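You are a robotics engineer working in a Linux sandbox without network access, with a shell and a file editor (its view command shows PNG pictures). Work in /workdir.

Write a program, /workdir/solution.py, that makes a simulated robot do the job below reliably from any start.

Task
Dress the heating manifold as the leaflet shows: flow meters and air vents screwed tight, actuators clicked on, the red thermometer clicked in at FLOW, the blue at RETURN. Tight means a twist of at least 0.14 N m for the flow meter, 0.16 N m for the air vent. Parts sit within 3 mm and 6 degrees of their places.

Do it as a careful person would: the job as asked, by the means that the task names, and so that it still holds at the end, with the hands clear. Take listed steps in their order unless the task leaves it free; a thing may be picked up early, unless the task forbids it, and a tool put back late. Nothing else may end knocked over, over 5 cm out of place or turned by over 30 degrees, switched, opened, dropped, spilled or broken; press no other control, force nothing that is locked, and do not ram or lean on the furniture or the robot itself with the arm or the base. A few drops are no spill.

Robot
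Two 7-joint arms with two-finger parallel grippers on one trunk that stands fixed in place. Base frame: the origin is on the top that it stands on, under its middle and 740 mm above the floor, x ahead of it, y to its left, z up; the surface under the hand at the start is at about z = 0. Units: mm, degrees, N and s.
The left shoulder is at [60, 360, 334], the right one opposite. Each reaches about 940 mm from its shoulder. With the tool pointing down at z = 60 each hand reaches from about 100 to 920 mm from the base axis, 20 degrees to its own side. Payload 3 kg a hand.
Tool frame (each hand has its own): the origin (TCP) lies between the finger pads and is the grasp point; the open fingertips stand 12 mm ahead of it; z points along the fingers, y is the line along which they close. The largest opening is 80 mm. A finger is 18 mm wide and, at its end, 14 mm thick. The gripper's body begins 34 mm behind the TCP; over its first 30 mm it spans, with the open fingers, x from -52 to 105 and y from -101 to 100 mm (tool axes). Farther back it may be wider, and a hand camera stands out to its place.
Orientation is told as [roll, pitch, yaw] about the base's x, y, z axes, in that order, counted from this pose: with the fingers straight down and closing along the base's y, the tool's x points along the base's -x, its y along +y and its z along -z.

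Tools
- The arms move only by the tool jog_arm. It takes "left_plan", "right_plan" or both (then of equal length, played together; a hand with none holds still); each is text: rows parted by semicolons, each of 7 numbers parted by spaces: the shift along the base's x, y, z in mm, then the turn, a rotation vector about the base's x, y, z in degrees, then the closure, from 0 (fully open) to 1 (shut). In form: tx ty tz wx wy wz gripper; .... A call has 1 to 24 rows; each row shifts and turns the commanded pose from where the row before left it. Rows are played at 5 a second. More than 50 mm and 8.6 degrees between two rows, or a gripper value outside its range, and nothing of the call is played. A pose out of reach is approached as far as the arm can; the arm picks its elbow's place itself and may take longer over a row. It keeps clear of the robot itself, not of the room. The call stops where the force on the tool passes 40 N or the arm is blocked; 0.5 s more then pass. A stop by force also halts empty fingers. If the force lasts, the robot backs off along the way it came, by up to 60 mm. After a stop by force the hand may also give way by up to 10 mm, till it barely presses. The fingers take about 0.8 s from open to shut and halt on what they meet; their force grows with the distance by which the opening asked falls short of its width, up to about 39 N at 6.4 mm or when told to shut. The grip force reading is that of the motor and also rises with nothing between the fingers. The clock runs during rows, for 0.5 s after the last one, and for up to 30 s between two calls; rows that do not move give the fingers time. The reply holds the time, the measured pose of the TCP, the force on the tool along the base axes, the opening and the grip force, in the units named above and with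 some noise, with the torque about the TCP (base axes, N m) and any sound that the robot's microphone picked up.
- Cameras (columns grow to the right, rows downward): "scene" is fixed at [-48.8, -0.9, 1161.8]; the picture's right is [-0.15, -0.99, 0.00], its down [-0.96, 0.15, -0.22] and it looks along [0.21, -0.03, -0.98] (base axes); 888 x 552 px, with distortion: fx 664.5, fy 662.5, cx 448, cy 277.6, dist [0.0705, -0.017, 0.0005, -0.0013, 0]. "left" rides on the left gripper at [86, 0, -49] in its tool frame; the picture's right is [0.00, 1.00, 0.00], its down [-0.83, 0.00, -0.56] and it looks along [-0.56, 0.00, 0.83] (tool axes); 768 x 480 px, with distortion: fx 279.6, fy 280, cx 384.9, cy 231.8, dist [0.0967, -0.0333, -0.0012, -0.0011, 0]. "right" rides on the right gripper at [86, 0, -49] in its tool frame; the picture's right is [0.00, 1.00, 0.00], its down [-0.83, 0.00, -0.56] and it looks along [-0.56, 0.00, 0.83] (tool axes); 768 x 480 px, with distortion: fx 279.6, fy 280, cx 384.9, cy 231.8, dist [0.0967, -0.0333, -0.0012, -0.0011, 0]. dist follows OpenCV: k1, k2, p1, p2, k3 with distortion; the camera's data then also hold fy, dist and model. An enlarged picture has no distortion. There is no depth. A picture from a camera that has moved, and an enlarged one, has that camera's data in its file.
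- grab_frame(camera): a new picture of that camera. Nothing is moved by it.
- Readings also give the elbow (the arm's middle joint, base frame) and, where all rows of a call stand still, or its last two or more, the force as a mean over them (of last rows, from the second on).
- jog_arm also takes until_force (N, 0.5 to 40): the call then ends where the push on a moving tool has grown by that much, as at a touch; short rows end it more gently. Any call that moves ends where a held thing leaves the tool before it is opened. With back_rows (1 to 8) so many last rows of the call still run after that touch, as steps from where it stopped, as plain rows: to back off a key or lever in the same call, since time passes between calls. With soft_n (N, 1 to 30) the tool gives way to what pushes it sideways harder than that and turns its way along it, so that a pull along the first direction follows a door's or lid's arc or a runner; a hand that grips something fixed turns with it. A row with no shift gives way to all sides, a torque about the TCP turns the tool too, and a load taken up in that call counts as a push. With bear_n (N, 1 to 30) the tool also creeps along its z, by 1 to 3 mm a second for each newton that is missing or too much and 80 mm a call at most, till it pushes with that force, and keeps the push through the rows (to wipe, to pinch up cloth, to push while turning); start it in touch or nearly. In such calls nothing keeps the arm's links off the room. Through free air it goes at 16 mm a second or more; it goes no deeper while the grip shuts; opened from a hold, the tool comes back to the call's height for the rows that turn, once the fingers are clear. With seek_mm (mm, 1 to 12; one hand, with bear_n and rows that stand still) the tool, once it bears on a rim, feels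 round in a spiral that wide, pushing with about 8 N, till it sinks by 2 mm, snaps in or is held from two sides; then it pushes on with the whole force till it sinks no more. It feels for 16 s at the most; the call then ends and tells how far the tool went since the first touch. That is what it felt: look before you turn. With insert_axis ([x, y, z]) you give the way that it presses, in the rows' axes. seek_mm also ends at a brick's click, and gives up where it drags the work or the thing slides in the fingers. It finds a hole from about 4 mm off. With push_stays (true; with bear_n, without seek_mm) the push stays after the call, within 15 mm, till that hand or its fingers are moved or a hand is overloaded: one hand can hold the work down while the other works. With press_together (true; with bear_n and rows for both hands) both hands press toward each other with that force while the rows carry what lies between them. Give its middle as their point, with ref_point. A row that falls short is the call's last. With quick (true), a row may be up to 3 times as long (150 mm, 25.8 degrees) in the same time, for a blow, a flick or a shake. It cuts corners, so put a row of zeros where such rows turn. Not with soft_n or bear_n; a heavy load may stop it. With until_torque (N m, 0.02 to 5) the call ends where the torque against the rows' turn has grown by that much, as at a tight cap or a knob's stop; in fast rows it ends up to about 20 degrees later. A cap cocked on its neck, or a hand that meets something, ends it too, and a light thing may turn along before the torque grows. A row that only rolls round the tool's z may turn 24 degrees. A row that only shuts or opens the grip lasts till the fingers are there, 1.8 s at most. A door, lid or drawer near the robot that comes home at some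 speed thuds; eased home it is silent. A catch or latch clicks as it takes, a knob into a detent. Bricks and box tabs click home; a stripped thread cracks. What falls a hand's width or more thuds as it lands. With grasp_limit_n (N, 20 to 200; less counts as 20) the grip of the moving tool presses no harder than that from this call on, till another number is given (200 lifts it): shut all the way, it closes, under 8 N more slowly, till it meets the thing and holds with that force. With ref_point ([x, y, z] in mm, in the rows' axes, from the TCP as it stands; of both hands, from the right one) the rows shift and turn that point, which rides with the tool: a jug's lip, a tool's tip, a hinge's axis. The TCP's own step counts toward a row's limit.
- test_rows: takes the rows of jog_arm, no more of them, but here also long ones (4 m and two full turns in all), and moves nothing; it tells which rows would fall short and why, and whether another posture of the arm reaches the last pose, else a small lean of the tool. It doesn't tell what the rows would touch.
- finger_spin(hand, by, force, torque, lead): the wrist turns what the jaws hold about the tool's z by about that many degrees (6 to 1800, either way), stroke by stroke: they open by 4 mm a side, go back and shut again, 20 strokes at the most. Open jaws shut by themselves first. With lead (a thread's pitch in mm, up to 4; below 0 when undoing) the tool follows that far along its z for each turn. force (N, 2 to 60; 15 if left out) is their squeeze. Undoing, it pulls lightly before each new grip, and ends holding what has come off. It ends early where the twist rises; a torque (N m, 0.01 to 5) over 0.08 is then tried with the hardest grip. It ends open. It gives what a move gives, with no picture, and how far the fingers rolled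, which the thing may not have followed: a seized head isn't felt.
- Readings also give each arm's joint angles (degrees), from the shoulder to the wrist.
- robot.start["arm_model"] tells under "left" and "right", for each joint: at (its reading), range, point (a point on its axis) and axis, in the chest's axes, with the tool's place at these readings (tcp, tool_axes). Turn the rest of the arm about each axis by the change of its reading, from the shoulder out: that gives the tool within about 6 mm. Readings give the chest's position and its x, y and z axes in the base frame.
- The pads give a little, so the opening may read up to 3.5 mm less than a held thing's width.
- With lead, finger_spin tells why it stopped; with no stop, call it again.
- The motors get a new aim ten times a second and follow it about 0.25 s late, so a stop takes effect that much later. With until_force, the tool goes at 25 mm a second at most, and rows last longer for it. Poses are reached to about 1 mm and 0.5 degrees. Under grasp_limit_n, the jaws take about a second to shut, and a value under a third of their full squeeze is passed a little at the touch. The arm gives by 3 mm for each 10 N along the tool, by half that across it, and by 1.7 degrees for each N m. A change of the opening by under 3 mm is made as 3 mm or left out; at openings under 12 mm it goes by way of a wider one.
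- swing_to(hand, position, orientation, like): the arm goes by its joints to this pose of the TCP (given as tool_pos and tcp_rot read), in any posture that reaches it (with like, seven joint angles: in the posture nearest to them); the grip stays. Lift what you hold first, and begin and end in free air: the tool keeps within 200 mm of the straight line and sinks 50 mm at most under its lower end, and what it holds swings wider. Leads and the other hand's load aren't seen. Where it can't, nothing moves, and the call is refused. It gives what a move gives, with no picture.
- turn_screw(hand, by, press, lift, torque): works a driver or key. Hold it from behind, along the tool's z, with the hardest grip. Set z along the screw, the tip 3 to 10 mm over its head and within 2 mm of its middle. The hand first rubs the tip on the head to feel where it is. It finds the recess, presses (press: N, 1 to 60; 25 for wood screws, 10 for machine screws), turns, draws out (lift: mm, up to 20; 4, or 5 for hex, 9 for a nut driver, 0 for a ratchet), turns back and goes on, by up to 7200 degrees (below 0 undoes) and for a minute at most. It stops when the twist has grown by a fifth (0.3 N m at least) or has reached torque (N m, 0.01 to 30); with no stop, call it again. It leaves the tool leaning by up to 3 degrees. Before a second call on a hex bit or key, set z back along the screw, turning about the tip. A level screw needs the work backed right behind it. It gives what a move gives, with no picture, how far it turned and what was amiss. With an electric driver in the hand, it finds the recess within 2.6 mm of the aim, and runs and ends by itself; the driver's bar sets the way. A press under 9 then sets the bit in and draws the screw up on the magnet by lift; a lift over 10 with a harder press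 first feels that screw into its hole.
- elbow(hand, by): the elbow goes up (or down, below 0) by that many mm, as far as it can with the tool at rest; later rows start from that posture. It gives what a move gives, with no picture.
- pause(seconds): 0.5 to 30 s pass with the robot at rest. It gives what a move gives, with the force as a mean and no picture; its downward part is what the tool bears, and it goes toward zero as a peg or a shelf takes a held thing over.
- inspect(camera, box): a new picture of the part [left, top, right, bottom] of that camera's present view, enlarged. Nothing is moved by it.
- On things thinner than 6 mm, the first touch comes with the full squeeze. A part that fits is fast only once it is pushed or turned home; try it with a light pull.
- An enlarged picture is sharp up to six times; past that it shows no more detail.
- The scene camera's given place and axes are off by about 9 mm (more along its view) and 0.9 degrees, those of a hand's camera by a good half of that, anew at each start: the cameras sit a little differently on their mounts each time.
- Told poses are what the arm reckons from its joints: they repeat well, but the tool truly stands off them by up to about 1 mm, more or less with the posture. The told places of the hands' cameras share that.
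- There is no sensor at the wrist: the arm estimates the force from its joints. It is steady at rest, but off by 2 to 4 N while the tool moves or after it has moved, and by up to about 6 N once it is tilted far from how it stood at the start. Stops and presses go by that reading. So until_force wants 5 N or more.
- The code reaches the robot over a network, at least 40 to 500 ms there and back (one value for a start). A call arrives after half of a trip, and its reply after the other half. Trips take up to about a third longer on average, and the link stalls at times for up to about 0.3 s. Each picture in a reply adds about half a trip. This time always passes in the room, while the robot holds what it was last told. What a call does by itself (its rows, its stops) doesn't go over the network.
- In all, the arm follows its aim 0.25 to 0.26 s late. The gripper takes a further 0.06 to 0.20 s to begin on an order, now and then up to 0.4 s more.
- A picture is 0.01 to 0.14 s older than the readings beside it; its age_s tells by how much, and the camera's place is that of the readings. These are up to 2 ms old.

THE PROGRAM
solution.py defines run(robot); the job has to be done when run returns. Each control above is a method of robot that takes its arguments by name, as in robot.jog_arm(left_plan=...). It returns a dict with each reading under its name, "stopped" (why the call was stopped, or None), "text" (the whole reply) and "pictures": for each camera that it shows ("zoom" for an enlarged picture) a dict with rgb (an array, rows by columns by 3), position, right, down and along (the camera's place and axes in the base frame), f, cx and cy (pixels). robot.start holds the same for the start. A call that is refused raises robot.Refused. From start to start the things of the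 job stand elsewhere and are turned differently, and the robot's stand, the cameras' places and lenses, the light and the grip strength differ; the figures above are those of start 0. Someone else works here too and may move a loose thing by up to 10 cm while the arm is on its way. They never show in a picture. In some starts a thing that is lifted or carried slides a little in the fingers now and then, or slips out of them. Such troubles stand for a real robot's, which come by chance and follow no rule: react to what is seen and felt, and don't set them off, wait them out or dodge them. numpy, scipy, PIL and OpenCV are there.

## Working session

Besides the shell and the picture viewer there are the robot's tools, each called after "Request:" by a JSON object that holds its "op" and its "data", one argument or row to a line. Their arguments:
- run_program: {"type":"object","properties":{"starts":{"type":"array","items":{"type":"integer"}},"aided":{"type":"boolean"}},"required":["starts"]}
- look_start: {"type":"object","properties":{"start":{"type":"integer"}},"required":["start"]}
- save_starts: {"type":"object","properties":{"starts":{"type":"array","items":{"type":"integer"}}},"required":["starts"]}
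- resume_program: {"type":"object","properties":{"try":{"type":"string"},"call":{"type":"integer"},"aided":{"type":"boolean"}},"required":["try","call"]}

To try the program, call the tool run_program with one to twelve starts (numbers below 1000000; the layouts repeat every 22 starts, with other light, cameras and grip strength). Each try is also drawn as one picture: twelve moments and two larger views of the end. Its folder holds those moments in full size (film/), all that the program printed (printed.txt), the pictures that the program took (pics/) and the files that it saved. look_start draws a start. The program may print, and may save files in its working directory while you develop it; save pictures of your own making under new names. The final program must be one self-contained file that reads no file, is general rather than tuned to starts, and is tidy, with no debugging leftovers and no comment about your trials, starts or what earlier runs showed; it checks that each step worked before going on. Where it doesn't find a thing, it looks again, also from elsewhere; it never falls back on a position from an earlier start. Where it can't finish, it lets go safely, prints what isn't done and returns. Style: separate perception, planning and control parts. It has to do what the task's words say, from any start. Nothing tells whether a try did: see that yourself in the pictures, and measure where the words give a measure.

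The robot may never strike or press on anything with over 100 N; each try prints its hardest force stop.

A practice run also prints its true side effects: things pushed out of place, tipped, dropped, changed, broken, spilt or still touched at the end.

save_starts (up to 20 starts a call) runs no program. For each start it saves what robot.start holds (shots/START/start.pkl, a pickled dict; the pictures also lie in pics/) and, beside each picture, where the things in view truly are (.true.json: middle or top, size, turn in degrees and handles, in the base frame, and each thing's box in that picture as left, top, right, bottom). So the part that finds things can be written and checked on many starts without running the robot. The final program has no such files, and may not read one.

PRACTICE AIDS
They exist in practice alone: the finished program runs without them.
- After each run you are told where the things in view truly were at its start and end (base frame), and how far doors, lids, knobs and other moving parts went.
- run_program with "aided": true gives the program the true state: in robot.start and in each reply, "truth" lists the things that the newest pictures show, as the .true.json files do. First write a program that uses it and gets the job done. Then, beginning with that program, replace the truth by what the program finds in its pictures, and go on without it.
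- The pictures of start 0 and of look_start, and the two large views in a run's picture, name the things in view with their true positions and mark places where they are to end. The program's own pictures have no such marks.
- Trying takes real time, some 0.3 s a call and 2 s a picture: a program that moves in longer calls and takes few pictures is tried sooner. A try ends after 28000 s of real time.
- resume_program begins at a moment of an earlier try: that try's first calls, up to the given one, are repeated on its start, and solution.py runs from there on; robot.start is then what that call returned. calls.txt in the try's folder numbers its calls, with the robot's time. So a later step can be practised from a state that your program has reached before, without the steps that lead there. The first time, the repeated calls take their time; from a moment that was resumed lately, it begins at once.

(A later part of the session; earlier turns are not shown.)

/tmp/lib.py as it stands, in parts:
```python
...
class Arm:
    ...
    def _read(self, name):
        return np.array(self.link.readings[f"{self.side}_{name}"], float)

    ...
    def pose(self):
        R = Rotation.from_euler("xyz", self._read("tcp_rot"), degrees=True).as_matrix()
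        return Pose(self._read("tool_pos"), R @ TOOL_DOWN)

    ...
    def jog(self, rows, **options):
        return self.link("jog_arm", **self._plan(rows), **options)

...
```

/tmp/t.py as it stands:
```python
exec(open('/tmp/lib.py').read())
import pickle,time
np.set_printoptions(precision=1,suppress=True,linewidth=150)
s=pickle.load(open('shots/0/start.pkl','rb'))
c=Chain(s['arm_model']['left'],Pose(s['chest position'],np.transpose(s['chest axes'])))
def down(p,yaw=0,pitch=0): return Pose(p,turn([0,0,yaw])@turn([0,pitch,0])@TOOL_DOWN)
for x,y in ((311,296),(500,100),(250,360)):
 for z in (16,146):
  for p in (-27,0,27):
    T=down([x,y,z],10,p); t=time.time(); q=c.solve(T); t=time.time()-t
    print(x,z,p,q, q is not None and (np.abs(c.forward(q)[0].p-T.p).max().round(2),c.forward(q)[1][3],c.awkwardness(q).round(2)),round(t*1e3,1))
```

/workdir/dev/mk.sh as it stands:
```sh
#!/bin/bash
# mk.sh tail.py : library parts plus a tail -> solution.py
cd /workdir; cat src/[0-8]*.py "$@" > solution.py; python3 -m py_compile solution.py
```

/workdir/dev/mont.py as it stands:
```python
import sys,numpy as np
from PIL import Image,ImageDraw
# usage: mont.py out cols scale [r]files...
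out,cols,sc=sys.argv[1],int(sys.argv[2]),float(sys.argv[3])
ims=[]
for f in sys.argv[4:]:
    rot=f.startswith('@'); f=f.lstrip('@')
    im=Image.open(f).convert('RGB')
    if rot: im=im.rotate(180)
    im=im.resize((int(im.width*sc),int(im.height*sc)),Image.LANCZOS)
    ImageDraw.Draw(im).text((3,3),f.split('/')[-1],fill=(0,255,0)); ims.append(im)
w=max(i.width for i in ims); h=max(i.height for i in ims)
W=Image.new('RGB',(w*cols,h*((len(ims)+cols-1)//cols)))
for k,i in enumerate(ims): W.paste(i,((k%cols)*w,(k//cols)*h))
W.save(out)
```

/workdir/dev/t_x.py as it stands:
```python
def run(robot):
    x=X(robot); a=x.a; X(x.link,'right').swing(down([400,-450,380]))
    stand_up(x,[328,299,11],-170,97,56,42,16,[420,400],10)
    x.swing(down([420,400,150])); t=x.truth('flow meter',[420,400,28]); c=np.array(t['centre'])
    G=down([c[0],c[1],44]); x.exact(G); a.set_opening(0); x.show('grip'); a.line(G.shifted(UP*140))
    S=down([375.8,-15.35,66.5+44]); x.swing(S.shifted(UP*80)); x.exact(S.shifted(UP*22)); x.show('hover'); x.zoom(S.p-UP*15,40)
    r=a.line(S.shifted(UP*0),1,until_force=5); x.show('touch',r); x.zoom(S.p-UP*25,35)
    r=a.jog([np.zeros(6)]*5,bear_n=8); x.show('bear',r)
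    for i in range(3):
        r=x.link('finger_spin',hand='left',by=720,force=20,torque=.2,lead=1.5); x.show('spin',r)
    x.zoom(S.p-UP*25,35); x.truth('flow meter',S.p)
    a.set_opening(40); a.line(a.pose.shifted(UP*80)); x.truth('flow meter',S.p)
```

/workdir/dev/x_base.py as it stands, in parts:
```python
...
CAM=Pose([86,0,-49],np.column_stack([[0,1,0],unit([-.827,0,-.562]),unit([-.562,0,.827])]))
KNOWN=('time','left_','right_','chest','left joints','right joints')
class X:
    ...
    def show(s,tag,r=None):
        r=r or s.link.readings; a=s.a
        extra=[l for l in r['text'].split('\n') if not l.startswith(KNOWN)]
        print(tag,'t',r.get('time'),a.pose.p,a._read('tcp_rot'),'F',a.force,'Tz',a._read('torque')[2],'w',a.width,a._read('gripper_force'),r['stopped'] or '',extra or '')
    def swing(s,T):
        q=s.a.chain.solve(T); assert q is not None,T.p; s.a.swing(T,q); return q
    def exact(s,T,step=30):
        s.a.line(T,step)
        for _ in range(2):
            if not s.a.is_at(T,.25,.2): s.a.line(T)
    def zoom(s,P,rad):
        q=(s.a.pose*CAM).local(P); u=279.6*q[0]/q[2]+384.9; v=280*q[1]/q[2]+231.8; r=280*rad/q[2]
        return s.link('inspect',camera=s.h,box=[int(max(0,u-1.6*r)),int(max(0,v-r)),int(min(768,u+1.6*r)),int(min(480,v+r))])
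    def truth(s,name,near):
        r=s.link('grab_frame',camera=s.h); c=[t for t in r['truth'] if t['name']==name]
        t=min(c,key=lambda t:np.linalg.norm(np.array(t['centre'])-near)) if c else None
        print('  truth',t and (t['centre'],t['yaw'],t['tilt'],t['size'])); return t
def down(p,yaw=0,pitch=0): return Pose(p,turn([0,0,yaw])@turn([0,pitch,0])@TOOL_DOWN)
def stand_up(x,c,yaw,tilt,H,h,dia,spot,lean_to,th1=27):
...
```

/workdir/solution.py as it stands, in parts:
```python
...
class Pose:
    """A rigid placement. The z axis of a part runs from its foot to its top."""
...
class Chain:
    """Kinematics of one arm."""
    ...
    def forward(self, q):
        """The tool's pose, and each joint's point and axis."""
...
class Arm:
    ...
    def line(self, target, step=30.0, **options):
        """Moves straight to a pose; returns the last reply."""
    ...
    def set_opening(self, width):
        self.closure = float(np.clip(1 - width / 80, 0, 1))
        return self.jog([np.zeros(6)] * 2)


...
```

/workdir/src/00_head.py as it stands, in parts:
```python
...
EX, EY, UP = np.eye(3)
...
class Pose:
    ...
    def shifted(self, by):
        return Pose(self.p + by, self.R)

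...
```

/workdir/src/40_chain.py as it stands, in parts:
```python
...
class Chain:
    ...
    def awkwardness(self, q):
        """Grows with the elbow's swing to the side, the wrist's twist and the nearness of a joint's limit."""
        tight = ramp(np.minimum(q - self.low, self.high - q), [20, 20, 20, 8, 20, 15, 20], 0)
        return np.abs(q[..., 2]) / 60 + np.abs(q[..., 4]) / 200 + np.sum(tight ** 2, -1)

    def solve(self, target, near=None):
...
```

```bash
cd /workdir && sed -i 's/\[20, 20, 20, 8, 20, 15, 20\], 0)/np.array([20, 20, 20, 8, 20, 15, 20]), 0)/' src/40_chain.py && cat src/[0-8]*.py > /tmp/lib.py && python3 /tmp/t.py
```

```text
311 16 -27 [  16.    13.4   -0.5  165.4 -153.6   25.8 -181. ] (np.float64(0.01), array([207.6, 318.3, 622.5]), np.float64(1.42)) 1.9
311 16 0 [ 33.5  18.7   0.2 161.3 101.7  -0.  -58. ] (np.float64(0.02), array([209.5, 260.4, 607. ]), np.float64(0.51)) 1.6
311 16 27 [ 10.6  15.1   1.2 160.8  18.7  30.6   3.5] (np.float64(0.01), array([219.1, 328.3, 617.6]), np.float64(0.11)) 1.5
311 146 -27 [ -23.9  -24.    37.7  168.7 -147.5   -6.6 -187. ] (np.float64(0.04), array([ 17.7, 285.7, 649.4]), np.float64(2.22)) 1.5
311 146 0 None False 1.4
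311 146 27 [  7.2 -13.8   2.3 163.7  11.1  56.3  11. ] (np.float64(0.0), array([ 64.2, 355.9, 660.7]), np.float64(0.14)) 1.4
500 16 -27 [ 74.5  41.1 -35.8 141.3   1.4 -11.3  57.5] (np.float64(0.03), array([175.5, 123.9, 528.4]), np.float64(0.6)) 1.6
500 16 0 [ 30.1  30.3   0.4 132.5  -0.6  17.2  41. ] (np.float64(0.01), array([259.2, 243.6, 565.4]), np.float64(0.01)) 1.5
500 16 27 [ 24.7  36.7   1.7 115.5  18.7  51.7  21.5] (np.float64(0.02), array([290.5, 251. , 538.4]), np.float64(0.12)) 1.4
500 146 -27 [ 33.9   9.6  -5.4 141.2 -64.8  17.3  99.5] (np.float64(0.03), array([175.3, 291.5, 632. ]), np.float64(0.46)) 1.5
500 146 0 [ 28.8  11.3   1.8 135.3  -0.6  33.4  41. ] (np.float64(0.01), array([183.7, 289. , 628. ]), np.float64(0.03)) 1.5
500 146 27 [ 22.7  20.9   3.1 117.7  15.9  64.7  26. ] (np.float64(0.01), array([233.5, 282.4, 599.8]), np.float64(0.13)) 1.4
250 16 -27 None False 1.4
250 16 0 [  20.    18.2   -3.1  163.1  142.1    1.6 -115. ] (np.float64(0.01), array([227.7, 303.4, 608.7]), np.float64(0.79)) 1.4
250 16 27 [-103.1   59.6   65.3  164.8  -77.7   66.9   56. ] (np.float64(0.06), array([ 67.6, 659.2, 464.4]), np.float64(1.6)) 1.5
250 146 -27 None False 1.4
250 146 0 [  59.   -16.1  -48.7  164.2  154.6  -29.  -136. ] (np.float64(0.04), array([ 95. , 421.9, 652.9]), np.float64(3.19)) 1.4
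250 146 27 [-65.2 -76.2  81.1 168.5  60.1  98.  -43. ] (np.float64(0.07), array([  6.5,  49.8, 422.1]), np.float64(2.32)) 1.5
```

```bash
cd /workdir && sed -i 's/stand_up(x,\[328,299,11\],-170,97,56,42,16,\[420,400\],10)/stand_up(x,[454,182,11],139,97,56,42,16,[460,400],10)/; s/\[420,400,150\]/[460,400,150]/; s/\[420,400,28\]/[460,400,28]/' dev/t_x.py && sed -i '1i np.set_printoptions(precision=1,suppress=True,linewidth=200)' dev/x_base.py && dev/mk.sh dev/x_base.py dev/t_x.py
```

```text
(no output)
```

Request:
{"op": "run_program", "data": {
  "starts": [0],
  "aided": true
}}

```text
start 0: the program ran to its end; ended at 62 s after 43 calls; force stops 1, the hardest at 40 N; side effects: none; picture: runs/011_start0/film.png
truly, at the start (base frame, mm): locking collar middle [149.0, 119.0, 8.0], turned 125.0 degrees; adapter ring middle [254.0, -422.0, 6.0], turned 124.0 degrees; locking collar middle [90.0, 160.0, 8.0], turned -8.0 degrees; adapter ring middle [172.0, -166.0, 6.0], turned -134.0 degrees; locking collar middle [213.0, 142.0, 8.0], turned -172.0 degrees; adapter ring middle [585.0, -314.0, 6.0], turned 143.0 degrees; locking collar middle [177.0, 25.0, 8.0], turned -61.0 degrees; adapter ring middle [294.0, -322.0, 6.0], turned -150.0 degrees; flow meter middle [353.0, 126.0, 11.0], turned 136.0 degrees; valve actuator middle [368.0, -325.0, 27.0], turned -66.0 degrees; flow meter middle [213.0, 209.0, 11.0], turned -69.0 degrees; valve actuator middle [377.0, -410.0, 21.0], turned -35.0 degrees; flow meter middle [454.0, 182.0, 11.0], turned 139.0 degrees; valve actuator middle [478.0, -328.0, 21.0], turned -125.0 degrees; flow meter middle [328.0, 299.0, 11.0], turned -170.0 degrees; valve actuator middle [515.0, -504.0, 21.0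], turned -98.0 degrees
truly, at the end (base frame, mm): locking collar middle [149.0, 119.0, 8.0], turned 125.0 degrees; adapter ring middle [254.0, -422.0, 6.0], turned 124.0 degrees; locking collar middle [90.0, 160.0, 8.0], turned -8.0 degrees; adapter ring middle [172.0, -166.0, 6.0], turned -134.0 degrees; locking collar middle [213.0, 142.0, 8.0], turned -172.0 degrees; adapter ring middle [585.0, -314.0, 6.0], turned 143.0 degrees; locking collar middle [177.0, 25.0, 8.0], turned -61.0 degrees; adapter ring middle [294.0, -322.0, 6.0], turned -150.0 degrees; flow meter middle [353.0, 126.0, 11.0], turned 136.0 degrees; valve actuator middle [368.0, -325.0, 27.0], turned -66.0 degrees; flow meter middle [213.0, 209.0, 11.0], turned -69.0 degrees; valve actuator middle [377.0, -410.0, 21.0], turned -35.0 degrees; flow meter middle [456.0, 184.0, 11.0], turned 73.0 degrees; valve actuator middle [478.0, -328.0, 21.0], turned -125.0 degrees; flow meter middle [328.0, 299.0, 11.0], turned -170.0 degrees; valve actuator middle [515.0, -504.0, 21.0], turned -98.0 degrees
 hand out of reach, approached as far as the arm can: row 1 (row 1: joint 6 at its end (1 is at the shoulder); short by 13.0 mm and 1.0 degrees)']
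grip t 13.1 [441.8 194.   31.7] [  0.1 -26.6 -41.3] F [0.  0.1 2.9] Tz 0.08 w 0.0 28.1 stopped in row 1 (left hand): the force on the tool passed its limit at 40 N (the readings are from after the stop); the commanded pose is now the measured one ['stops so far: 1, the hardest at 40 N', 'stopped in row 1 (left hand): the force on the tool passed its limit at 40 N (the readings are from after the stop); the commanded pose is now the measured one']
S [467.  401.2  44.6] [ -7.3  34.6  -0.1 101.5   2.8 113.9   2. ]
over t 22.4 [467.  401.2  52.6] [-1.3 70.1  9. ] F [-7.6 -0.7  1.7] Tz -0.1 w 0.0 28.2  ['stops so far: 1, the hardest at 40 N']
touch t 25.6 [466.8 401.   41.2] [ 0.1 70.  10.3] F [-7.1 -1.1  2.3] Tz 0.27 w 0.0 27.7  ['stops so far: 1, the hardest at 40 N']
open t 27.0 [466.8 400.9  41.1] [ 0.1 70.   9.8] F [-7.3 -1.1  1.8] Tz 0.2 w 36.0 0.2  ['stops so far: 1, the hardest at 40 N']
  truth ([328.0, 299.0, 11.0], -170.0, 97, [24.0, 24.0, 56.0])
grip t 38.5 [328.1 299.2  44. ] [-0.1 -0.4  0.3] F [ 0.2  1.3 -1.3] Tz -0.1 w 0.0 30.1  ['stops so far: 2, the hardest at 40 N']
hover t 45.4 [375.2 -15.  131.8] [ 0.2 -0.3 -0.3] F [ 0.4  0.8 -0.3] Tz 0.03 w 0.0 30.3  ['stops so far: 2, the hardest at 40 N']
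touch t 50.6 [375.1 -15.4 110.2] [-0.3 -0.2 -0.3] F [0.7 0.7 0.4] Tz 0.07 w 0.0 30.1  ['stops so far: 2, the hardest at 40 N']
bear t 52.3 [375.1 -15.2  95.5] [-0.3 -0.2 -0.3] F [-0.4  1.   0.6] Tz 0.12 w 0.0 30.6  ['stops so far: 2, the hardest at 40 N']
spin t 54.4 [375.1 -15.2  95.6] [-0.3 -0.2 -0.3] F [-0.3  0.9  0.5] Tz 0.11 w 0.0 30.4 the jaws are shut, and hold nothing ['stops so far: 2, the hardest at 40 N', 'fingers rolled: 0.0', 'strokes: 0', 'stopped: the jaws are shut, and hold nothing']
spin t 56.4 [375.1 -15.2  95.6] [-0.3 -0.2 -0.3] F [-0.3  0.9  0.5] Tz 0.12 w 0.0 30.7 the jaws are shut, and hold nothing ['stops so far: 2, the hardest at 40 N', 'fingers rolled: 0.0', 'strokes: 0', 'stopped: the jaws are shut, and hold nothing']
spin t 58.5 [375.1 -15.2  95.6] [-0.3 -0.2 -0.3] F [-0.2  0.9  0.6] Tz 0.11 w 0.0 29.9 the jaws are shut, and hold nothing ['stops so far: 2, the hardest at 40 N', 'fingers rolled: 0.0', 'strokes: 0', 'stopped: the jaws are shut, and hold nothing']
  truth ([353.0, 126.0, 11.0], 136.0, 97, [24.0, 24.0, 56.0])
  truth ([353.0, 126.0, 11.0], 136.0, 97, [24.0, 24.0, 56.0])
```

```bash
cd /workdir && head -c 2500 runs/011_start0/printed.txt; head -12 runs/011_start0/calls.txt | cut -c1-260
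```

```text
pre t 9.2 [441.1 193.7  46. ] [  0.2 -27.1 -41.2] F [0.7 0.3 0.1] Tz 0.19 w 36.3 0.0  
at t 12.0 [441.7 193.1  27.9] [ -0.1 -26.6 -41.2] F [0.9 0.1 0.6] Tz 0.06 w 36.3 0.0  ['left hand out of reach, approached as far as the arm can: row 1 (row 1: joint 6 at its end (1 is at the shoulder); short by 13.0 mm and 1.0 degrees)']
grip t 13.1 [441.8 194.   31.7] [  0.1 -26.6 -41.3] F [0.  0.1 2.9] Tz 0.08 w 0.0 28.1 stopped in row 1 (left hand): the force on the tool passed its limit at 40 N (the readings are from after the stop); the commanded pose is now the measured one ['stops so far: 1, the hardest at 40 N', 'stopped in row 1 (left hand): the force on the tool passed its limit at 40 N (the readings are from after the stop); the commanded pose is now the measured one']
S [467.  401.2  44.6] [ -7.3  34.6  -0.1 101.5   2.8 113.9   2. ]
over t 22.4 [467.  401.2  52.6] [-1.3 70.1  9. ] F [-7.6 -0.7  1.7] Tz -0.1 w 0.0 28.2  ['stops so far: 1, the hardest at 40 N']
touch t 25.6 [466.8 401.   41.2] [ 0.1 70.  10.3] F [-7.1 -1.1  2.3] Tz 0.27 w 0.0 27.7  ['stops so far: 1, the hardest at 40 N']
open t 27.0 [466.8 400.9  41.1] [ 0.1 70.   9.8] F [-7.3 -1.1  1.8] Tz 0.2 w 36.0 0.2  ['stops so far: 1, the hardest at 40 N']
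  truth ([328.0, 299.0, 11.0], -170.0, 97, [24.0, 24.0, 56.0])
grip t 38.5 [328.1 299.2  44. ] [-0.1 -0.4  0.3] F [ 0.2  1.3 -1.3] Tz -0.1 w 0.0 30.1  ['stops so far: 2, the hardest at 40 N']
hover t 45.4 [375.2 -15.  131.8] [ 0.2 -0.3 -0.3] F [ 0.4  0.8 -0.3] Tz 0.03 w 0.0 30.3  ['stops so far: 2, the hardest at 40 N']
touch t 50.6 [375.1 -15.4 110.2] [-0.3 -0.2 -0.3] F [0.7 0.7 0.4] Tz 0.07 w 0.0 30.1  ['stops so far: 2, the hardest at 40 N']
bear t 52.3 [375.1 -15.2  95.5] [-0.3 -0.2 -0.3] F [-0.4  1.   0.6] Tz 0.12 w 0.0 30.6  ['stops so far: 2, the hardest at 40 N']
spin t 54.4 [375.1 -15.2  95.6] [-0.3 -0.2 -0.3] F [-0.3  0.9  0.5] Tz 0.11 w 0.0 30.4 the jaws are shut, and hold nothing ['stops so far: 2, the hardest at 40 N', 'fingers rolled: 0.0', 'strokes: 0', 'stopped: the jaws are shut, and hold nothing']
spin t 56.4 [375.1 -15.2  95.6] [-0.3 -0.2 -0.3] F [-0.3  0.9  0.5] Tz 0.12 w 0.0 30.7 the jaws are shut, and hold nothing ['stops so far: 2, the hardest at 40 N', 'fingers rolled: 0.0', 'strokes: 0', 'stopped: the jaws are shut, and hold nothing']
spin t 58.5 [375.1 -15.2  95.6] [-0.3 -0.2 -0.3] F [-0.2  0.9  0.6] Tz 0.11 w 0.0 29.9 the jaws are shut, and hold nothing ['stops so far: 2, the hardest at 40 N', 'fingers rolled: 0.0', 'stroke1 1.7 s swing_to
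2 3.1 s jog_arm
3 5.7 s swing_to
4 7.3 s jog_arm
5 8.3 s jog_arm
6 9.2 s jog_arm
7 10.4 s jog_arm
8 11.2 s jog_arm
9 12.0 s jog_arm
10 13.1 s jog_arm
11 15.0 s jog_arm
12 15.1 s inspect
```

View /workdir/runs/011_start0/film.png

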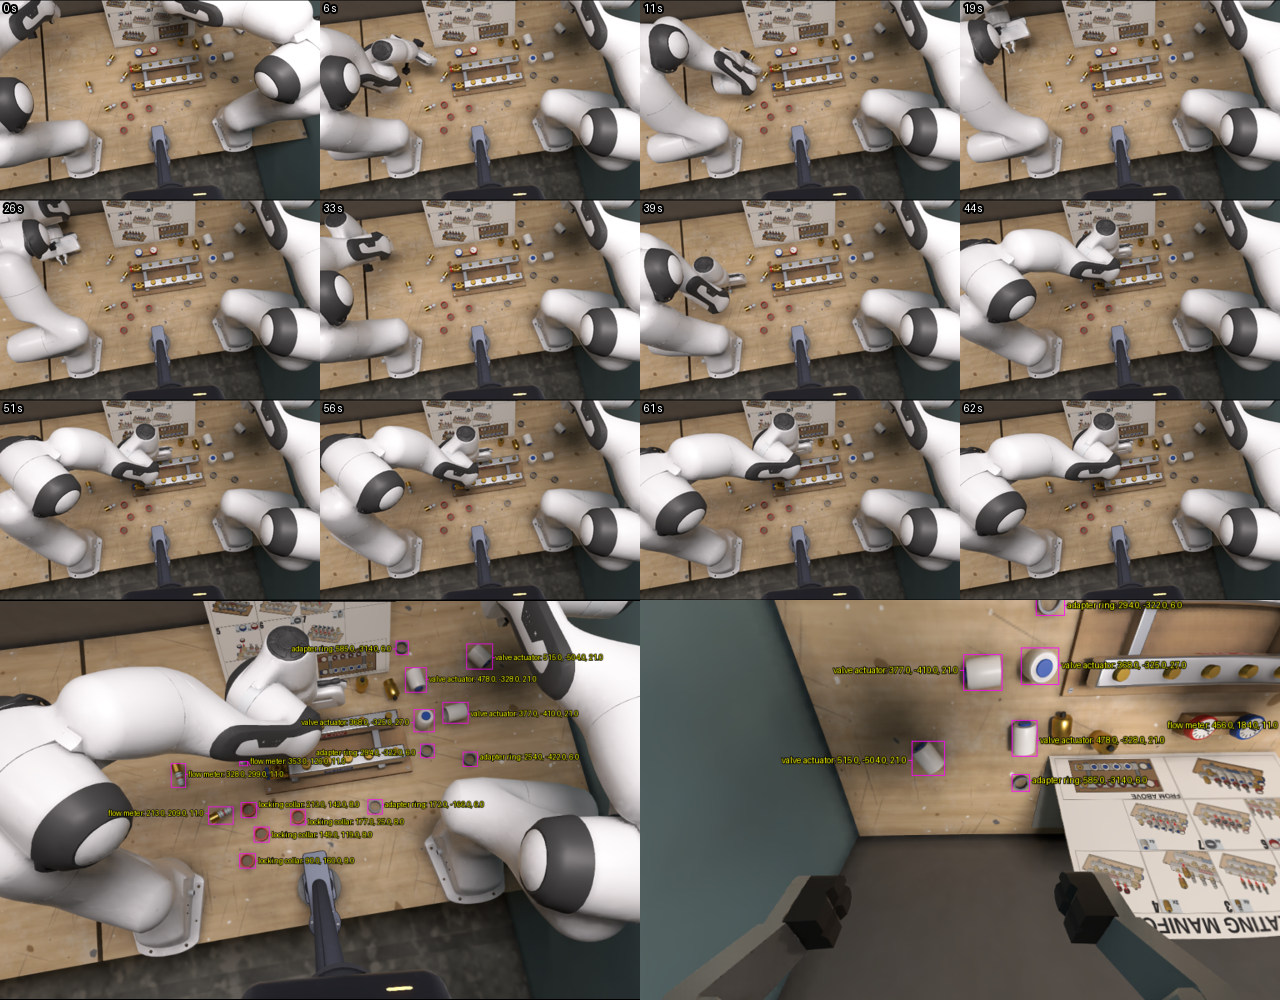

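```bash
cd /workdir && cat > dev/t_j.py <<'E'
def run(robot):
    x=X(robot); a=x.a; X(x.link,'right').swing(down([400,-450,380]))
    for G in (down([441,194,50],139+180,-27),down([500,150,50],0,-27),down([311,296,50],10,0)):
        q=x.swing(G.shifted(UP*100)); print('plan',q,'\n  got',a.joints, 'end plan',a.chain.solve(G),'near',a.chain.solve(G,q))
        print(x.link('test_rows',left_plan='0 0 -100 0 0 0 0')['text'])
        for i in range(4):
            r=a.jog([[0,0,-25,0,0,0],np.zeros(6)]); print('  ',a.joints,a.pose.p,[l for l in r['text'].split('\n') if not l.startswith(KNOWN)])
        for i in range(3):
            r=a.jog([np.zeros(6)]*5); print('  still',a.joints)
        for i in range(2):
            r=a.jog([[0,0,25,0,0,0]]*2+[np.zeros(6)]); print('  ',a.joints,a.pose.p)
E
dev/mk.sh dev/x_base.py dev/t_j.py
```

```text
(no output)
```

Request:
{"op": "run_program", "data": {
  "starts": [0]
}}

```text
start 0: the program crashed; ended at 29 s after 23 calls; force stops 0; side effects: none; picture: runs/012_start0/film.png
truly, at the start (base frame, mm): locking collar middle [149.0, 119.0, 8.0], turned 125.0 degrees; adapter ring middle [254.0, -422.0, 6.0], turned 124.0 degrees; locking collar middle [90.0, 160.0, 8.0], turned -8.0 degrees; adapter ring middle [172.0, -166.0, 6.0], turned -134.0 degrees; locking collar middle [213.0, 142.0, 8.0], turned -172.0 degrees; adapter ring middle [585.0, -314.0, 6.0], turned 143.0 degrees; locking collar middle [177.0, 25.0, 8.0], turned -61.0 degrees; adapter ring middle [294.0, -322.0, 6.0], turned -150.0 degrees; flow meter middle [353.0, 126.0, 11.0], turned 136.0 degrees; valve actuator middle [368.0, -325.0, 27.0], turned -66.0 degrees; flow meter middle [213.0, 209.0, 11.0], turned -69.0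 degrees; valve actuator middle [377.0, -410.0, 21.0], turned -35.0 degrees; flow meter middle [454.0, 182.0, 11.0], turned 139.0 degrees; valve actuator middle [478.0, -328.0, 21.0], turned -125.0 degrees; flow meter middle [328.0, 299.0, 11.0], turned -170.0 degrees; valve actuator middle [515.0, -504.0, 21.0], turned -98.0 degrees
truly, at the end (base frame, mm): locking collar middle [149.0, 119.0, 8.0], turned 125.0 degrees; adapter ring middle [254.0, -422.0, 6.0], turned 124.0 degrees; locking collar middle [90.0, 160.0, 8.0], turned -8.0 degrees; adapter ring middle [172.0, -166.0, 6.0], turned -134.0 degrees; locking collar middle [213.0, 142.0, 8.0], turned -172.0 degrees; adapter ring middle [585.0, -314.0, 6.0], turned 143.0 degrees; locking collar middle [177.0, 25.0, 8.0], turned -61.0 degrees; adapter ring middle [294.0, -322.0, 6.0], turned -150.0 degrees; flow meter middle [353.0, 126.0, 11.0], turned 136.0 degrees; valve actuator middle [368.0, -325.0, 27.0], turned -66.0 degrees; flow meter middle [213.0, 209.0, 11.0], turned -69.0 degrees; valve actuator middle [377.0, -410.0, 21.0], turned -35.0 degrees; flow meter middle [454.0, 182.0, 11.0], turned 139.0 degrees; valve actuator middle [478.0, -328.0, 21.0], turned -125.0 degrees; flow meter middle [328.0, 299.0, 11.0], turned -170.0 degrees; valve actuator middle [515.0, -504.0, 21.0], turned -98.0 degrees
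plan [  6.4   4.4  -2.5 156.8 -78.4 -16.4  44. ] 
  got [ -1.5   4.5   5.5 156.5 -79.3 -15.7  44.6] end plan [  27.7   18.8    0.3  142.3  141.9    9.4 -154. ] near [ -45.1   36.4   49.5  143.1 -138.7   11.1   90.5]
every row is in reach
   [  8.2   8.   -0.9 161.9 -49.9 -19.4  17.4] [440.9 194.  124.8] []
   [ 14.1  13.3  -4.2 162.5 -38.  -23.9   7.6] [441.  194.  100.5] []
   [ 17.6  19.4  -6.1 161.5 -31.9 -28.6   2.9] [440.9 193.8  75. ] []
   [ 17.6  25.3  -4.8 160.1 -27.  -32.5  -1.1] [440.9 194.1  49.9] []
  still [ 17.7  25.2  -4.9 160.1 -27.  -32.5  -1.1]
  still [ 17.7  25.2  -4.9 160.1 -27.  -32.5  -1.1]
  still [ 17.7  25.2  -4.9 160.1 -27.  -32.5  -1.1]
   [ 12.2  13.4  -1.7 162.9 -34.9 -24.2   5. ] [441.2 194.6  99.7]
   [ -4.7   4.1   9.  157.8 -75.  -15.6  40.5] [440.7 193.7 150.2]
plan [ 19.1   6.8   0.1 145.4 -76.5   8.8  93.5] 
  got [ 17.2   6.8   2.  145.5 -76.3   8.9  93.3] end plan [ 48.   29.4  -9.5 146.4  38.  -20.6   2. ] near [ 78.8  43.5 -57.6 143.  -54.4 -24.2  93.5]
every row is in reach
   [ 18.   11.3   0.8 142.6 -87.3   8.4 104.1] [500.1 149.9 124.8] []
   [ 18.5  15.8   0.4 139.6 -97.6   8.5 114.5] [499.5 150.  100. ] []
   [  -5.2   21.7   24.6  138.1 -105.8   16.5  118.4] [499.5 149.6  75.5] []
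   [ -20.8   30.8   40.1  137.2 -112.    25.8  118.5] [500.1 150.1  49.9] []
  still [ -20.8   30.8   40.   137.2 -112.    25.7  118.5]
  still [ -20.8   30.8   40.   137.2 -112.    25.7  118.5]
  still [ -20.8   30.8   40.   137.2 -112.    25.7  118.5]
   [ -22.9   20.7   42.3  140.7 -100.2   20.4  110.2] [499.7 150.1 100.2]
   [-25.7   9.9  45.2 144.7 -82.4  14.8  96.1] [499.7 150.1 149.6]
Traceback (most recent call last):
  File "solution.py", line 402, in run
    q=x.swing(G.shifted(UP*100)); print('plan',q,'\n  got',a.joints, 'end plan',a.chain.solve(G),'near',a.chain.solve(G,q))
  File "solution.py", line 375, in swing
    q=s.a.chain.solve(T); assert q is not None,T.p; s.a.swing(T,q); return q
                                 ^^^^^^^^^^^^^
AssertionError: [311. 296. 150.]
```

```bash
cd /workdir && head -c 1300 runs/012_start0/printed.txt
```

```text
plan [  6.4   4.4  -2.5 156.8 -78.4 -16.4  44. ] 
  got [ -1.5   4.5   5.5 156.5 -79.3 -15.7  44.6] end plan [  27.7   18.8    0.3  142.3  141.9    9.4 -154. ] near [ -45.1   36.4   49.5  143.1 -138.7   11.1   90.5]
every row is in reach
   [  8.2   8.   -0.9 161.9 -49.9 -19.4  17.4] [440.9 194.  124.8] []
   [ 14.1  13.3  -4.2 162.5 -38.  -23.9   7.6] [441.  194.  100.5] []
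   [ 17.6  19.4  -6.1 161.5 -31.9 -28.6   2.9] [440.9 193.8  75. ] []
   [ 17.6  25.3  -4.8 160.1 -27.  -32.5  -1.1] [440.9 194.1  49.9] []
  still [ 17.7  25.2  -4.9 160.1 -27.  -32.5  -1.1]
  still [ 17.7  25.2  -4.9 160.1 -27.  -32.5  -1.1]
  still [ 17.7  25.2  -4.9 160.1 -27.  -32.5  -1.1]
   [ 12.2  13.4  -1.7 162.9 -34.9 -24.2   5. ] [441.2 194.6  99.7]
   [ -4.7   4.1   9.  157.8 -75.  -15.6  40.5] [440.7 193.7 150.2]
plan [ 19.1   6.8   0.1 145.4 -76.5   8.8  93.5] 
  got [ 17.2   6.8   2.  145.5 -76.3   8.9  93.3] end plan [ 48.   29.4  -9.5 146.4  38.  -20.6   2. ] near [ 78.8  43.5 -57.6 143.  -54.4 -24.2  93.5]
every row is in reach
   [ 18.   11.3   0.8 142.6 -87.3   8.4 104.1] [500.1 149.9 124.8] []
   [ 18.5  15.8   0.4 139.6 -97.6   8.5 114.5] [499.5 150.  100. ] []
   [  -5.2   21.7   24.6  138.1 -105.8   16.5  118.4] [499.5 149.6  75.5] []
   [ -20.8   30.8   40.1  137.2 -112.    25.8  118.
```

```bash
cd /workdir && cat > dev/t_x.py <<'E'
def run(robot):
    x=X(robot,'right'); a=x.a; X(x.link,'left').swing(down([350,560,380]))
    a.set_opening(36); x.swing(down([380,100,250],-40))
    stand_up(x,[454,182,11],139,97,56,42,16,[420,260],150)
    x.swing(down([420,260,150],60)); t=x.truth('flow meter',[420,260,28]); c=np.array(t['centre'])
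    G=down([c[0],c[1],44],60); x.exact(G); a.set_opening(0); x.show('grip'); a.line(G.shifted(UP*140))
    S=down([375.8,-15.35,66.5+44],60); x.swing(S.shifted(UP*80)); x.exact(S.shifted(UP*22)); x.show('hover'); x.zoom(S.p-UP*15,40)
    r=a.line(S.shifted(UP*0),1,until_force=5); x.show('touch',r); x.zoom(S.p-UP*25,35)
    r=a.jog([np.zeros(6)]*5,bear_n=8); x.show('bear',r)
    for i in range(3):
        r=x.link('finger_spin',hand=x.h,by=720,force=20,torque=.2,lead=1.5); x.show('spin',r)
    x.zoom(S.p-UP*25,35); x.truth('flow meter',S.p)
    a.set_opening(40); a.line(a.pose.shifted(UP*80)); x.truth('flow meter',S.p)
E
sed -i "s/KNOWN=('time'/KNOWN=('stops so far','stopped in','time'/" dev/x_base.py
dev/mk.sh dev/x_base.py dev/t_x.py; cat > /tmp/t.py <<'E'
exec(open('/workdir/solution.py').read())
s=pickle.load(open('shots/0/start.pkl','rb'))
c=Chain(s['arm_model']['right'],Pose(s['chest position'],np.transpose(s['chest axes'])))
for z in (16,146): print(c.solve(down([441,194,z],319,-27)))
for l in range(0,360,30):
    T=down([420,260,45],l,70); q=c.solve(T); print(l,q,q is not None and (c.awkwardness(q).round(2),c.forward(q)[1][4]))
E
python3 /tmp/t.py
```

```text
[ 93.1  61.5 -39.1  89.5  11.7  46.4 101. ]
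[ 93.5  45.3 -39.4  93.4   0.7  55.  102.5]
0 None False
30 None False
60 None False
90 None False
120 None False
150 [ 78.1  72.1  -5.9  58.  -60.1  85.7 -49. ] (np.float64(0.4), array([235.5, 289.8, 170.2]))
180 [ 64.3  55.8   9.2  89.3 -98.7  68.2 -38.5] (np.float64(0.65), array([249.1, 205.2, 180.7]))
210 [  65.5   48.6   -0.3  100.9 -131.9   46.7  -23.5] (np.float64(0.66), array([293. , 146.2, 191.8]))
240 None False
270 [ 52.7  48.7   1.9 100.7 131.   46.1  23. ] (np.float64(0.69), array([385.5,  93.3, 192. ]))
300 [29.3 58.8 24.5 89.5 75.3 49.6 39.5] (np.float64(0.78), array([457.1,  83.7, 179.7]))
330 [43.6 72.3  2.3 57.4 63.1 87.5 48.5] (np.float64(0.35), array([538.2, 115.6, 170.6]))
```

Request:
{"op": "run_program", "data": {
  "starts": [0],
  "aided": true
}}

```text
start 0: the program ran to its end; ended at 181 s after 44 calls; force stops 0; side effects: none; picture: runs/013_start0/film.png
truly, at the start (base frame, mm): locking collar middle [149.0, 119.0, 8.0], turned 125.0 degrees; adapter ring middle [254.0, -422.0, 6.0], turned 124.0 degrees; locking collar middle [90.0, 160.0, 8.0], turned -8.0 degrees; adapter ring middle [172.0, -166.0, 6.0], turned -134.0 degrees; locking collar middle [213.0, 142.0, 8.0], turned -172.0 degrees; adapter ring middle [585.0, -314.0, 6.0], turned 143.0 degrees; locking collar middle [177.0, 25.0, 8.0], turned -61.0 degrees; adapter ring middle [294.0, -322.0, 6.0], turned -150.0 degrees; flow meter middle [353.0, 126.0, 11.0], turned 136.0 degrees; valve actuator middle [368.0, -325.0, 27.0], turned -66.0 degrees; flow meter middle [213.0, 209.0, 11.0], turned -69.0 degrees; valve actuator middle [377.0, -410.0, 21.0], turned -35.0 degrees; flow meter middle [454.0, 182.0, 11.0], turned 139.0 degrees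; valve actuator middle [478.0, -328.0, 21.0], turned -125.0 degrees; flow meter middle [328.0, 299.0, 11.0], turned -170.0 degrees; valve actuator middle [515.0, -504.0, 21.0], turned -98.0 degrees
truly, at the end (base frame, mm): locking collar middle [149.0, 119.0, 8.0], turned 125.0 degrees; adapter ring middle [254.0, -422.0, 6.0], turned 124.0 degrees; locking collar middle [90.0, 160.0, 8.0], turned -8.0 degrees; adapter ring middle [172.0, -166.0, 6.0], turned -134.0 degrees; locking collar middle [213.0, 142.0, 8.0], turned -172.0 degrees; adapter ring middle [585.0, -314.0, 6.0], turned 143.0 degrees; locking collar middle [177.0, 25.0, 8.0], turned -61.0 degrees; adapter ring middle [294.0, -322.0, 6.0], turned -150.0 degrees; flow meter middle [353.0, 126.0, 11.0], turned 136.0 degrees; valve actuator middle [368.0, -325.0, 27.0], turned -66.0 degrees; flow meter middle [213.0, 209.0, 11.0], turned -69.0 degrees; flow meter middle [375.0, -15.0, 94.0], turned 149.0 degrees; flow meter middle [319.0, 299.0, 11.0], turned 144.0 degrees; red thermometer middle [465.0, -43.0, 22.0], turned -90.0 degrees; blue thermometer middle [465.0, 33.0, 22.0], turned -90.0 degrees; leaflet middle [619.0, -59.0, 133.0], turned -90.0 degrees
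pre t 11.0 [441.1 193.5  46.1] [  0. -27. -41.] F [ 0.2  2.5 -0.1] Tz 0.05 w 36.3 0.1  
at t 14.5 [440.8 193.5  16.1] [  0.2 -27.  -41. ] F [2.1 3.6 3.2] Tz 0.15 w 36.4 1.0  
grip t 15.8 [440.3 192.7  15.8] [  0.2 -26.9 -41. ] F [-0.3  2.   5. ] Tz 0.13 w 15.1 39.2  
S [413.9 263.5  44.6] [ 78.4  55.9  -4.4  68.5 -61.7  89.3 -53.5]
over t 26.6 [413.6 263.3  52.6] [ -0.2  69.9 149.8] F [2.6 0.5 1.5] Tz 0.08 w 15.1 39.3  
touch t 28.4 [413.6 264.5  52.1] [  0.5  69.7 150.4] F [2.7 0.7 0.9] Tz 0.01 w 15.1 39.2 stopped in row 6 (right hand): the force on the tool changed by as much as was asked; the commanded pose now lies on the row's line, as far along as the tool got 
open t 29.5 [414.2 263.7  52.3] [ -0.1  70.  149.8] F [ 1.2 -0.1 -0.2] Tz 0.0 w 36.1 0.1  
  truth ([419.0, 260.0, 28.0], 147.0, 0, [24.0, 24.0, 56.0])
grip t 39.6 [419.1 259.9  44.1] [-0.3  0.3 60.1] F [ 1.1  0.3 -0.3] Tz 0.19 w 15.4 38.8  
hover t 46.9 [376.1 -15.4 132.4] [ 0.1  0.3 59.9] F [ 1.1 -0.2 -0.8] Tz 0.32 w 15.4 38.8  
touch t 50.7 [376.1 -15.6 118.7] [ 0.1  0.3 59.9] F [-2.3  0.1  0.7] Tz 0.27 w 15.4 39.7 stopped in row 16 (right hand): the force on the tool changed by as much as was asked; the commanded pose now lies on the row's line, as far along as the tool got 
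bear t 52.4 [375.  -14.9 114.9] [ 0.1  0.3 60. ] F [-4.2 -1.1  8.1] Tz 0.35 w 15.4 39.0  
spin t 100.4 [374.8 -14.9 111.3] [ 0.3 -0.5 60. ] F [-0.6 -1.1 -0.1] Tz 0.25 w 25.6 0.2  ['fingers rolled: 720.0', 'strokes: 6']
spin t 136.0 [374.9 -15.1 109.5] [-0.2 -0.6 71.7] F [ 3.  -0.4  0.4] Tz 0.38 w 25.3 0.1 the twist at the wrist rose to the torque asked for ['fingers rolled: 346.0', 'strokes: 5', 'stopped: the twist at the wrist rose to the torque asked for']
spin t 177.5 [375.2 -13.9 109.5] [-0.6 -0.9 72.6] F [1.5 1.  1.5] Tz 0.12 w 25.3 0.0 the twist at the wrist rose to the torque asked for ['fingers rolled: 356.0', 'strokes: 5', 'stopped: the twist at the wrist rose to the torque asked for']
  truth ([375.0, -15.0, 94.0], 149.0, 0, [24.0, 24.0, 56.0])
  truth ([375.0, -15.0, 94.0], 149.0, 0, [24.0, 24.0, 56.0])
```

```bash
cd /workdir && tail -16 runs/013_start0/calls.txt; ls runs/013_start0/pics; python3 dev/mont.py v/m.png 2 0.8 $(ls runs/013_start0/pics/*zoom.png | sed 's/^/@/')
```

```text
29 43.7 s swing_to
30 44.9 s jog_arm
31 46.0 s jog_arm
32 46.9 s jog_arm
33 47.0 s inspect
34 50.7 s jog_arm
35 50.8 s inspect
36 52.4 s jog_arm
37 100.4 s finger_spin
38 136.0 s finger_spin
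39 177.5 s finger_spin
40 177.6 s inspect
41 177.7 s grab_frame
42 179.1 s jog_arm
43 180.4 s jog_arm
44 180.5 s grab_frame
000_left.json
000_left.png
000_right.json
000_right.png
000_scene.json
000_scene.png
016_zoom.json
016_zoom.png
029_right.json
029_right.png
041_zoom.json
041_zoom.png
043_zoom.json
043_zoom.png
052_zoom.json
052_zoom.png
053_right.json
053_right.png
056_right.json
056_right.png
```

View /workdir/v/m.png

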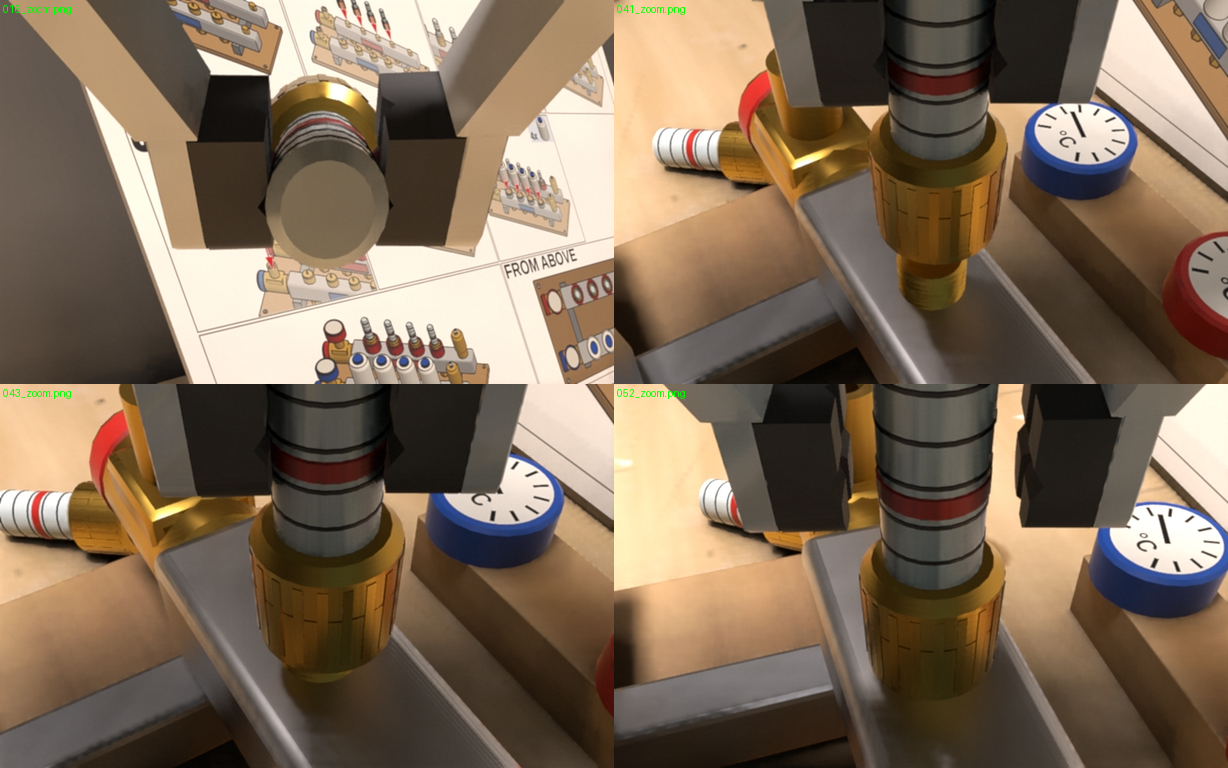

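```bash
cd /workdir && cat > dev/t_x.py <<'E'
def run(robot):
    x=X(robot,'right'); a=x.a; Z=np.zeros(6)
    def st(tag,r):
        t=x.link('grab_frame',camera=x.h)['truth']; t=[(q['yaw'],q['centre']) for q in t if q['name']=='flow meter' and q['centre'][2]>50]
        print(tag,'z %.1f yaw %.1f'%(a.pose.p[2],a._read('tcp_rot')[2]),'T',np.round(a._read('torque')*100),'F',a.force,a._read('gripper_force'),t,(r['stopped'] or '')[:90],[l for l in r['text'].split('\n') if not l.startswith(KNOWN)])
    a.closure=1-26/80
    for k in range(4):
        st('back',a.jog([[0,0,0,0,0,20]]*5+[Z]*3))
        a.set_opening(0); st('grip',a.jog([Z]*3))
        for i in range(5):
            st(' turn',a.jog([[0,0,-.02,0,0,-5]]*4+[Z]*3))
        a.set_opening(26)
E
dev/mk.sh dev/x_base.py dev/t_x.py
```

```text
(no output)
```

Request:
{"op": "resume_program", "data": {
  "try": "013_start0",
  "call": 37,
  "aided": true
}}

```text
start 0: the program ran to its end; ended at 172 s after 64 calls; force stops 0; side effects: none; picture: runs/014_start0/film.png
truly, at the start (base frame, mm): locking collar middle [149.0, 119.0, 8.0], turned 125.0 degrees; adapter ring middle [254.0, -422.0, 6.0], turned 124.0 degrees; locking collar middle [90.0, 160.0, 8.0], turned -8.0 degrees; adapter ring middle [172.0, -166.0, 6.0], turned -134.0 degrees; locking collar middle [213.0, 142.0, 8.0], turned -172.0 degrees; adapter ring middle [585.0, -314.0, 6.0], turned 143.0 degrees; locking collar middle [177.0, 25.0, 8.0], turned -61.0 degrees; adapter ring middle [294.0, -322.0, 6.0], turned -150.0 degrees; flow meter middle [353.0, 126.0, 11.0], turned 136.0 degrees; valve actuator middle [368.0, -325.0, 27.0], turned -66.0 degrees; flow meter middle [213.0, 209.0, 11.0], turned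 -69.0 degrees; valve actuator middle [377.0, -410.0, 21.0], turned -35.0 degrees; flow meter middle [454.0, 182.0, 11.0], turned 139.0 degrees; valve actuator middle [478.0, -328.0, 21.0], turned -125.0 degrees; flow meter middle [328.0, 299.0, 11.0], turned -170.0 degrees; valve actuator middle [515.0, -504.0, 21.0], turned -98.0 degrees
truly, at the end (base frame, mm): locking collar middle [149.0, 119.0, 8.0], turned 125.0 degrees; adapter ring middle [254.0, -422.0, 6.0], turned 124.0 degrees; locking collar middle [90.0, 160.0, 8.0], turned -8.0 degrees; adapter ring middle [172.0, -166.0, 6.0], turned -134.0 degrees; locking collar middle [213.0, 142.0, 8.0], turned -172.0 degrees; locking collar middle [177.0, 25.0, 8.0], turned -61.0 degrees; adapter ring middle [294.0, -322.0, 6.0], turned -150.0 degrees; flow meter middle [353.0, 126.0, 11.0], turned 136.0 degrees; valve actuator middle [368.0, -325.0, 27.0], turned -66.0 degrees; flow meter middle [213.0, 209.0, 11.0], turned -69.0 degrees; valve actuator middle [377.0, -410.0, 21.0], turned -35.0 degrees; flow meter middle [375.0, -15.0, 94.0], turned 147.0 degrees; flow meter middle [319.0, 299.0, 11.0], turned 144.0 degrees; red thermometer middle [465.0, -43.0, 22.0], turned -90.0 degrees; blue thermometer middle [465.0, 33.0, 22.0], turned -90.0 degrees; leaflet middle [619.0, -59.0, 133.0], turned -90.0 degrees
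 [375.0, -15.0, 96.0])]  []
 turn z 111.1 yaw 119.8 T [17. -2.  7.] F [ 0.5 -0.6  1.3] 39.5 [(106.0, [375.0, -15.0, 96.0])]  []
 turn z 111.0 yaw 99.8 T [ 1.  2. 40.] F [ 1.4  0.4 -0.5] 39.3 [(86.0, [375.0, -15.0, 96.0])]  []
 turn z 111.0 yaw 80.1 T [ 8. -7. 20.] F [0.3 0.7 0.7] 39.0 [(67.0, [375.0, -15.0, 96.0])]  []
 turn z 110.8 yaw 60.0 T [39.  4. 12.] F [ 3.5 -1.6 -3.9] 39.1 [(46.0, [375.0, -15.0, 95.0])]  []
back z 111.1 yaw 160.0 T [ -9. -11.  32.] F [-0.1  0.3  0.5] 0.1 [(46.0, [375.0, -15.0, 95.0])]  []
grip z 111.1 yaw 160.0 T [ -8. -10.  29.] F [0.2 0.5 0.6] 38.8 [(46.0, [375.0, -15.0, 95.0])]  []
 turn z 111.1 yaw 140.1 T [ 30. -19.  14.] F [0.5 0.6 2.3] 38.5 [(27.0, [375.0, -15.0, 95.0])]  []
 turn z 111.0 yaw 120.0 T [31.  8. 16.] F [ 1.  -0.7  2. ] 39.1 [(6.0, [375.0, -15.0, 95.0])]  []
 turn z 110.9 yaw 99.9 T [-10.   5.  21.] F [0.8 2.2 1.2] 39.1 [(-14.0, [375.0, -15.0, 95.0])]  []
 turn z 110.9 yaw 79.9 T [-20.   9.  13.] F [0.2 0.8 0.6] 38.4 [(-34.0, [375.0, -15.0, 95.0])]  []
 turn z 110.8 yaw 60.2 T [12. 21. 17.] F [1.9 0.6 0.7] 39.3 [(-53.0, [375.0, -15.0, 95.0])]  []
back z 111.3 yaw 159.9 T [ -9. -12.  24.] F [ 1.   0.9 -3.1] 0.1 [(-53.0, [375.0, -15.0, 95.0])]  []
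grip z 111.3 yaw 159.8 T [ -3. -30.  14.] F [-1.  -2.2 -3.7] 39.3 [(-53.0, [375.0, -15.0, 95.0])]  []
 turn z 111.2 yaw 140.2 T [19.  4. 30.] F [-0.4 -0.7  1.2] 38.2 [(-73.0, [375.0, -15.0, 95.0])]  []
 turn z 111.2 yaw 119.9 T [23. 15. 39.] F [ 0.9 -0.5  0.6] 39.2 [(-93.0, [375.0, -15.0, 95.0])]  []
 turn z 111.1 yaw 99.8 T [37.  2. 21.] F [1.8 0.4 1.1] 39.3 [(-113.0, [375.0, -15.0, 95.0])]  []
 turn z 111.0 yaw 80.1 T [ -2. -11.  24.] F [-0.3  0.4 -0.8] 39.1 [(-133.0, [375.0, -15.0, 95.0])]  []
 turn z 111.0 yaw 60.0 T [ 3. 14. 13.] F [ 3.4  2.4 -4.5] 39.0 [(-153.0, [375.0, -15.0, 95.0])]  []
back z 111.3 yaw 160.0 T [ 0. 13. 24.] F [ 1.9  1.5 -1.4] 0.0 [(-153.0, [375.0, -15.0, 95.0])]  []
grip z 111.2 yaw 159.9 T [ 0. 10. 21.] F [ 1.1 -0.5 -1.6] 39.0 [(-153.0, [375.0, -15.0, 95.0])]  []
 turn z 111.2 yaw 139.9 T [16. 12. 15.] F [ 0.7 -0.8  2.1] 39.0 [(-173.0, [375.0, -15.0, 95.0])]  []
 turn z 111.1 yaw 120.1 T [ 3. 15. 14.] F [0.4 0.  0.3] 39.3 [(167.0, [375.0, -15.0, 94.0])]  []
 turn z 111.1 yaw 100.1 T [-7.  8. 27.] F [3.2 0.8 0.6] 38.9 [(147.0, [375.0, -15.0, 94.0])]  []
 turn z 111.1 yaw 80.3 T [-22. -11.  29.] F [0.3 3.  0.7] 39.3 [(147.0, [375.0, -15.0, 94.0])]  []
 turn z 111.1 yaw 60.5 T [10. 18. 48.] F [3.1 1.9 0.2] 38.8 [(146.0, [375.0, -15.0, 94.0])]  []
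```

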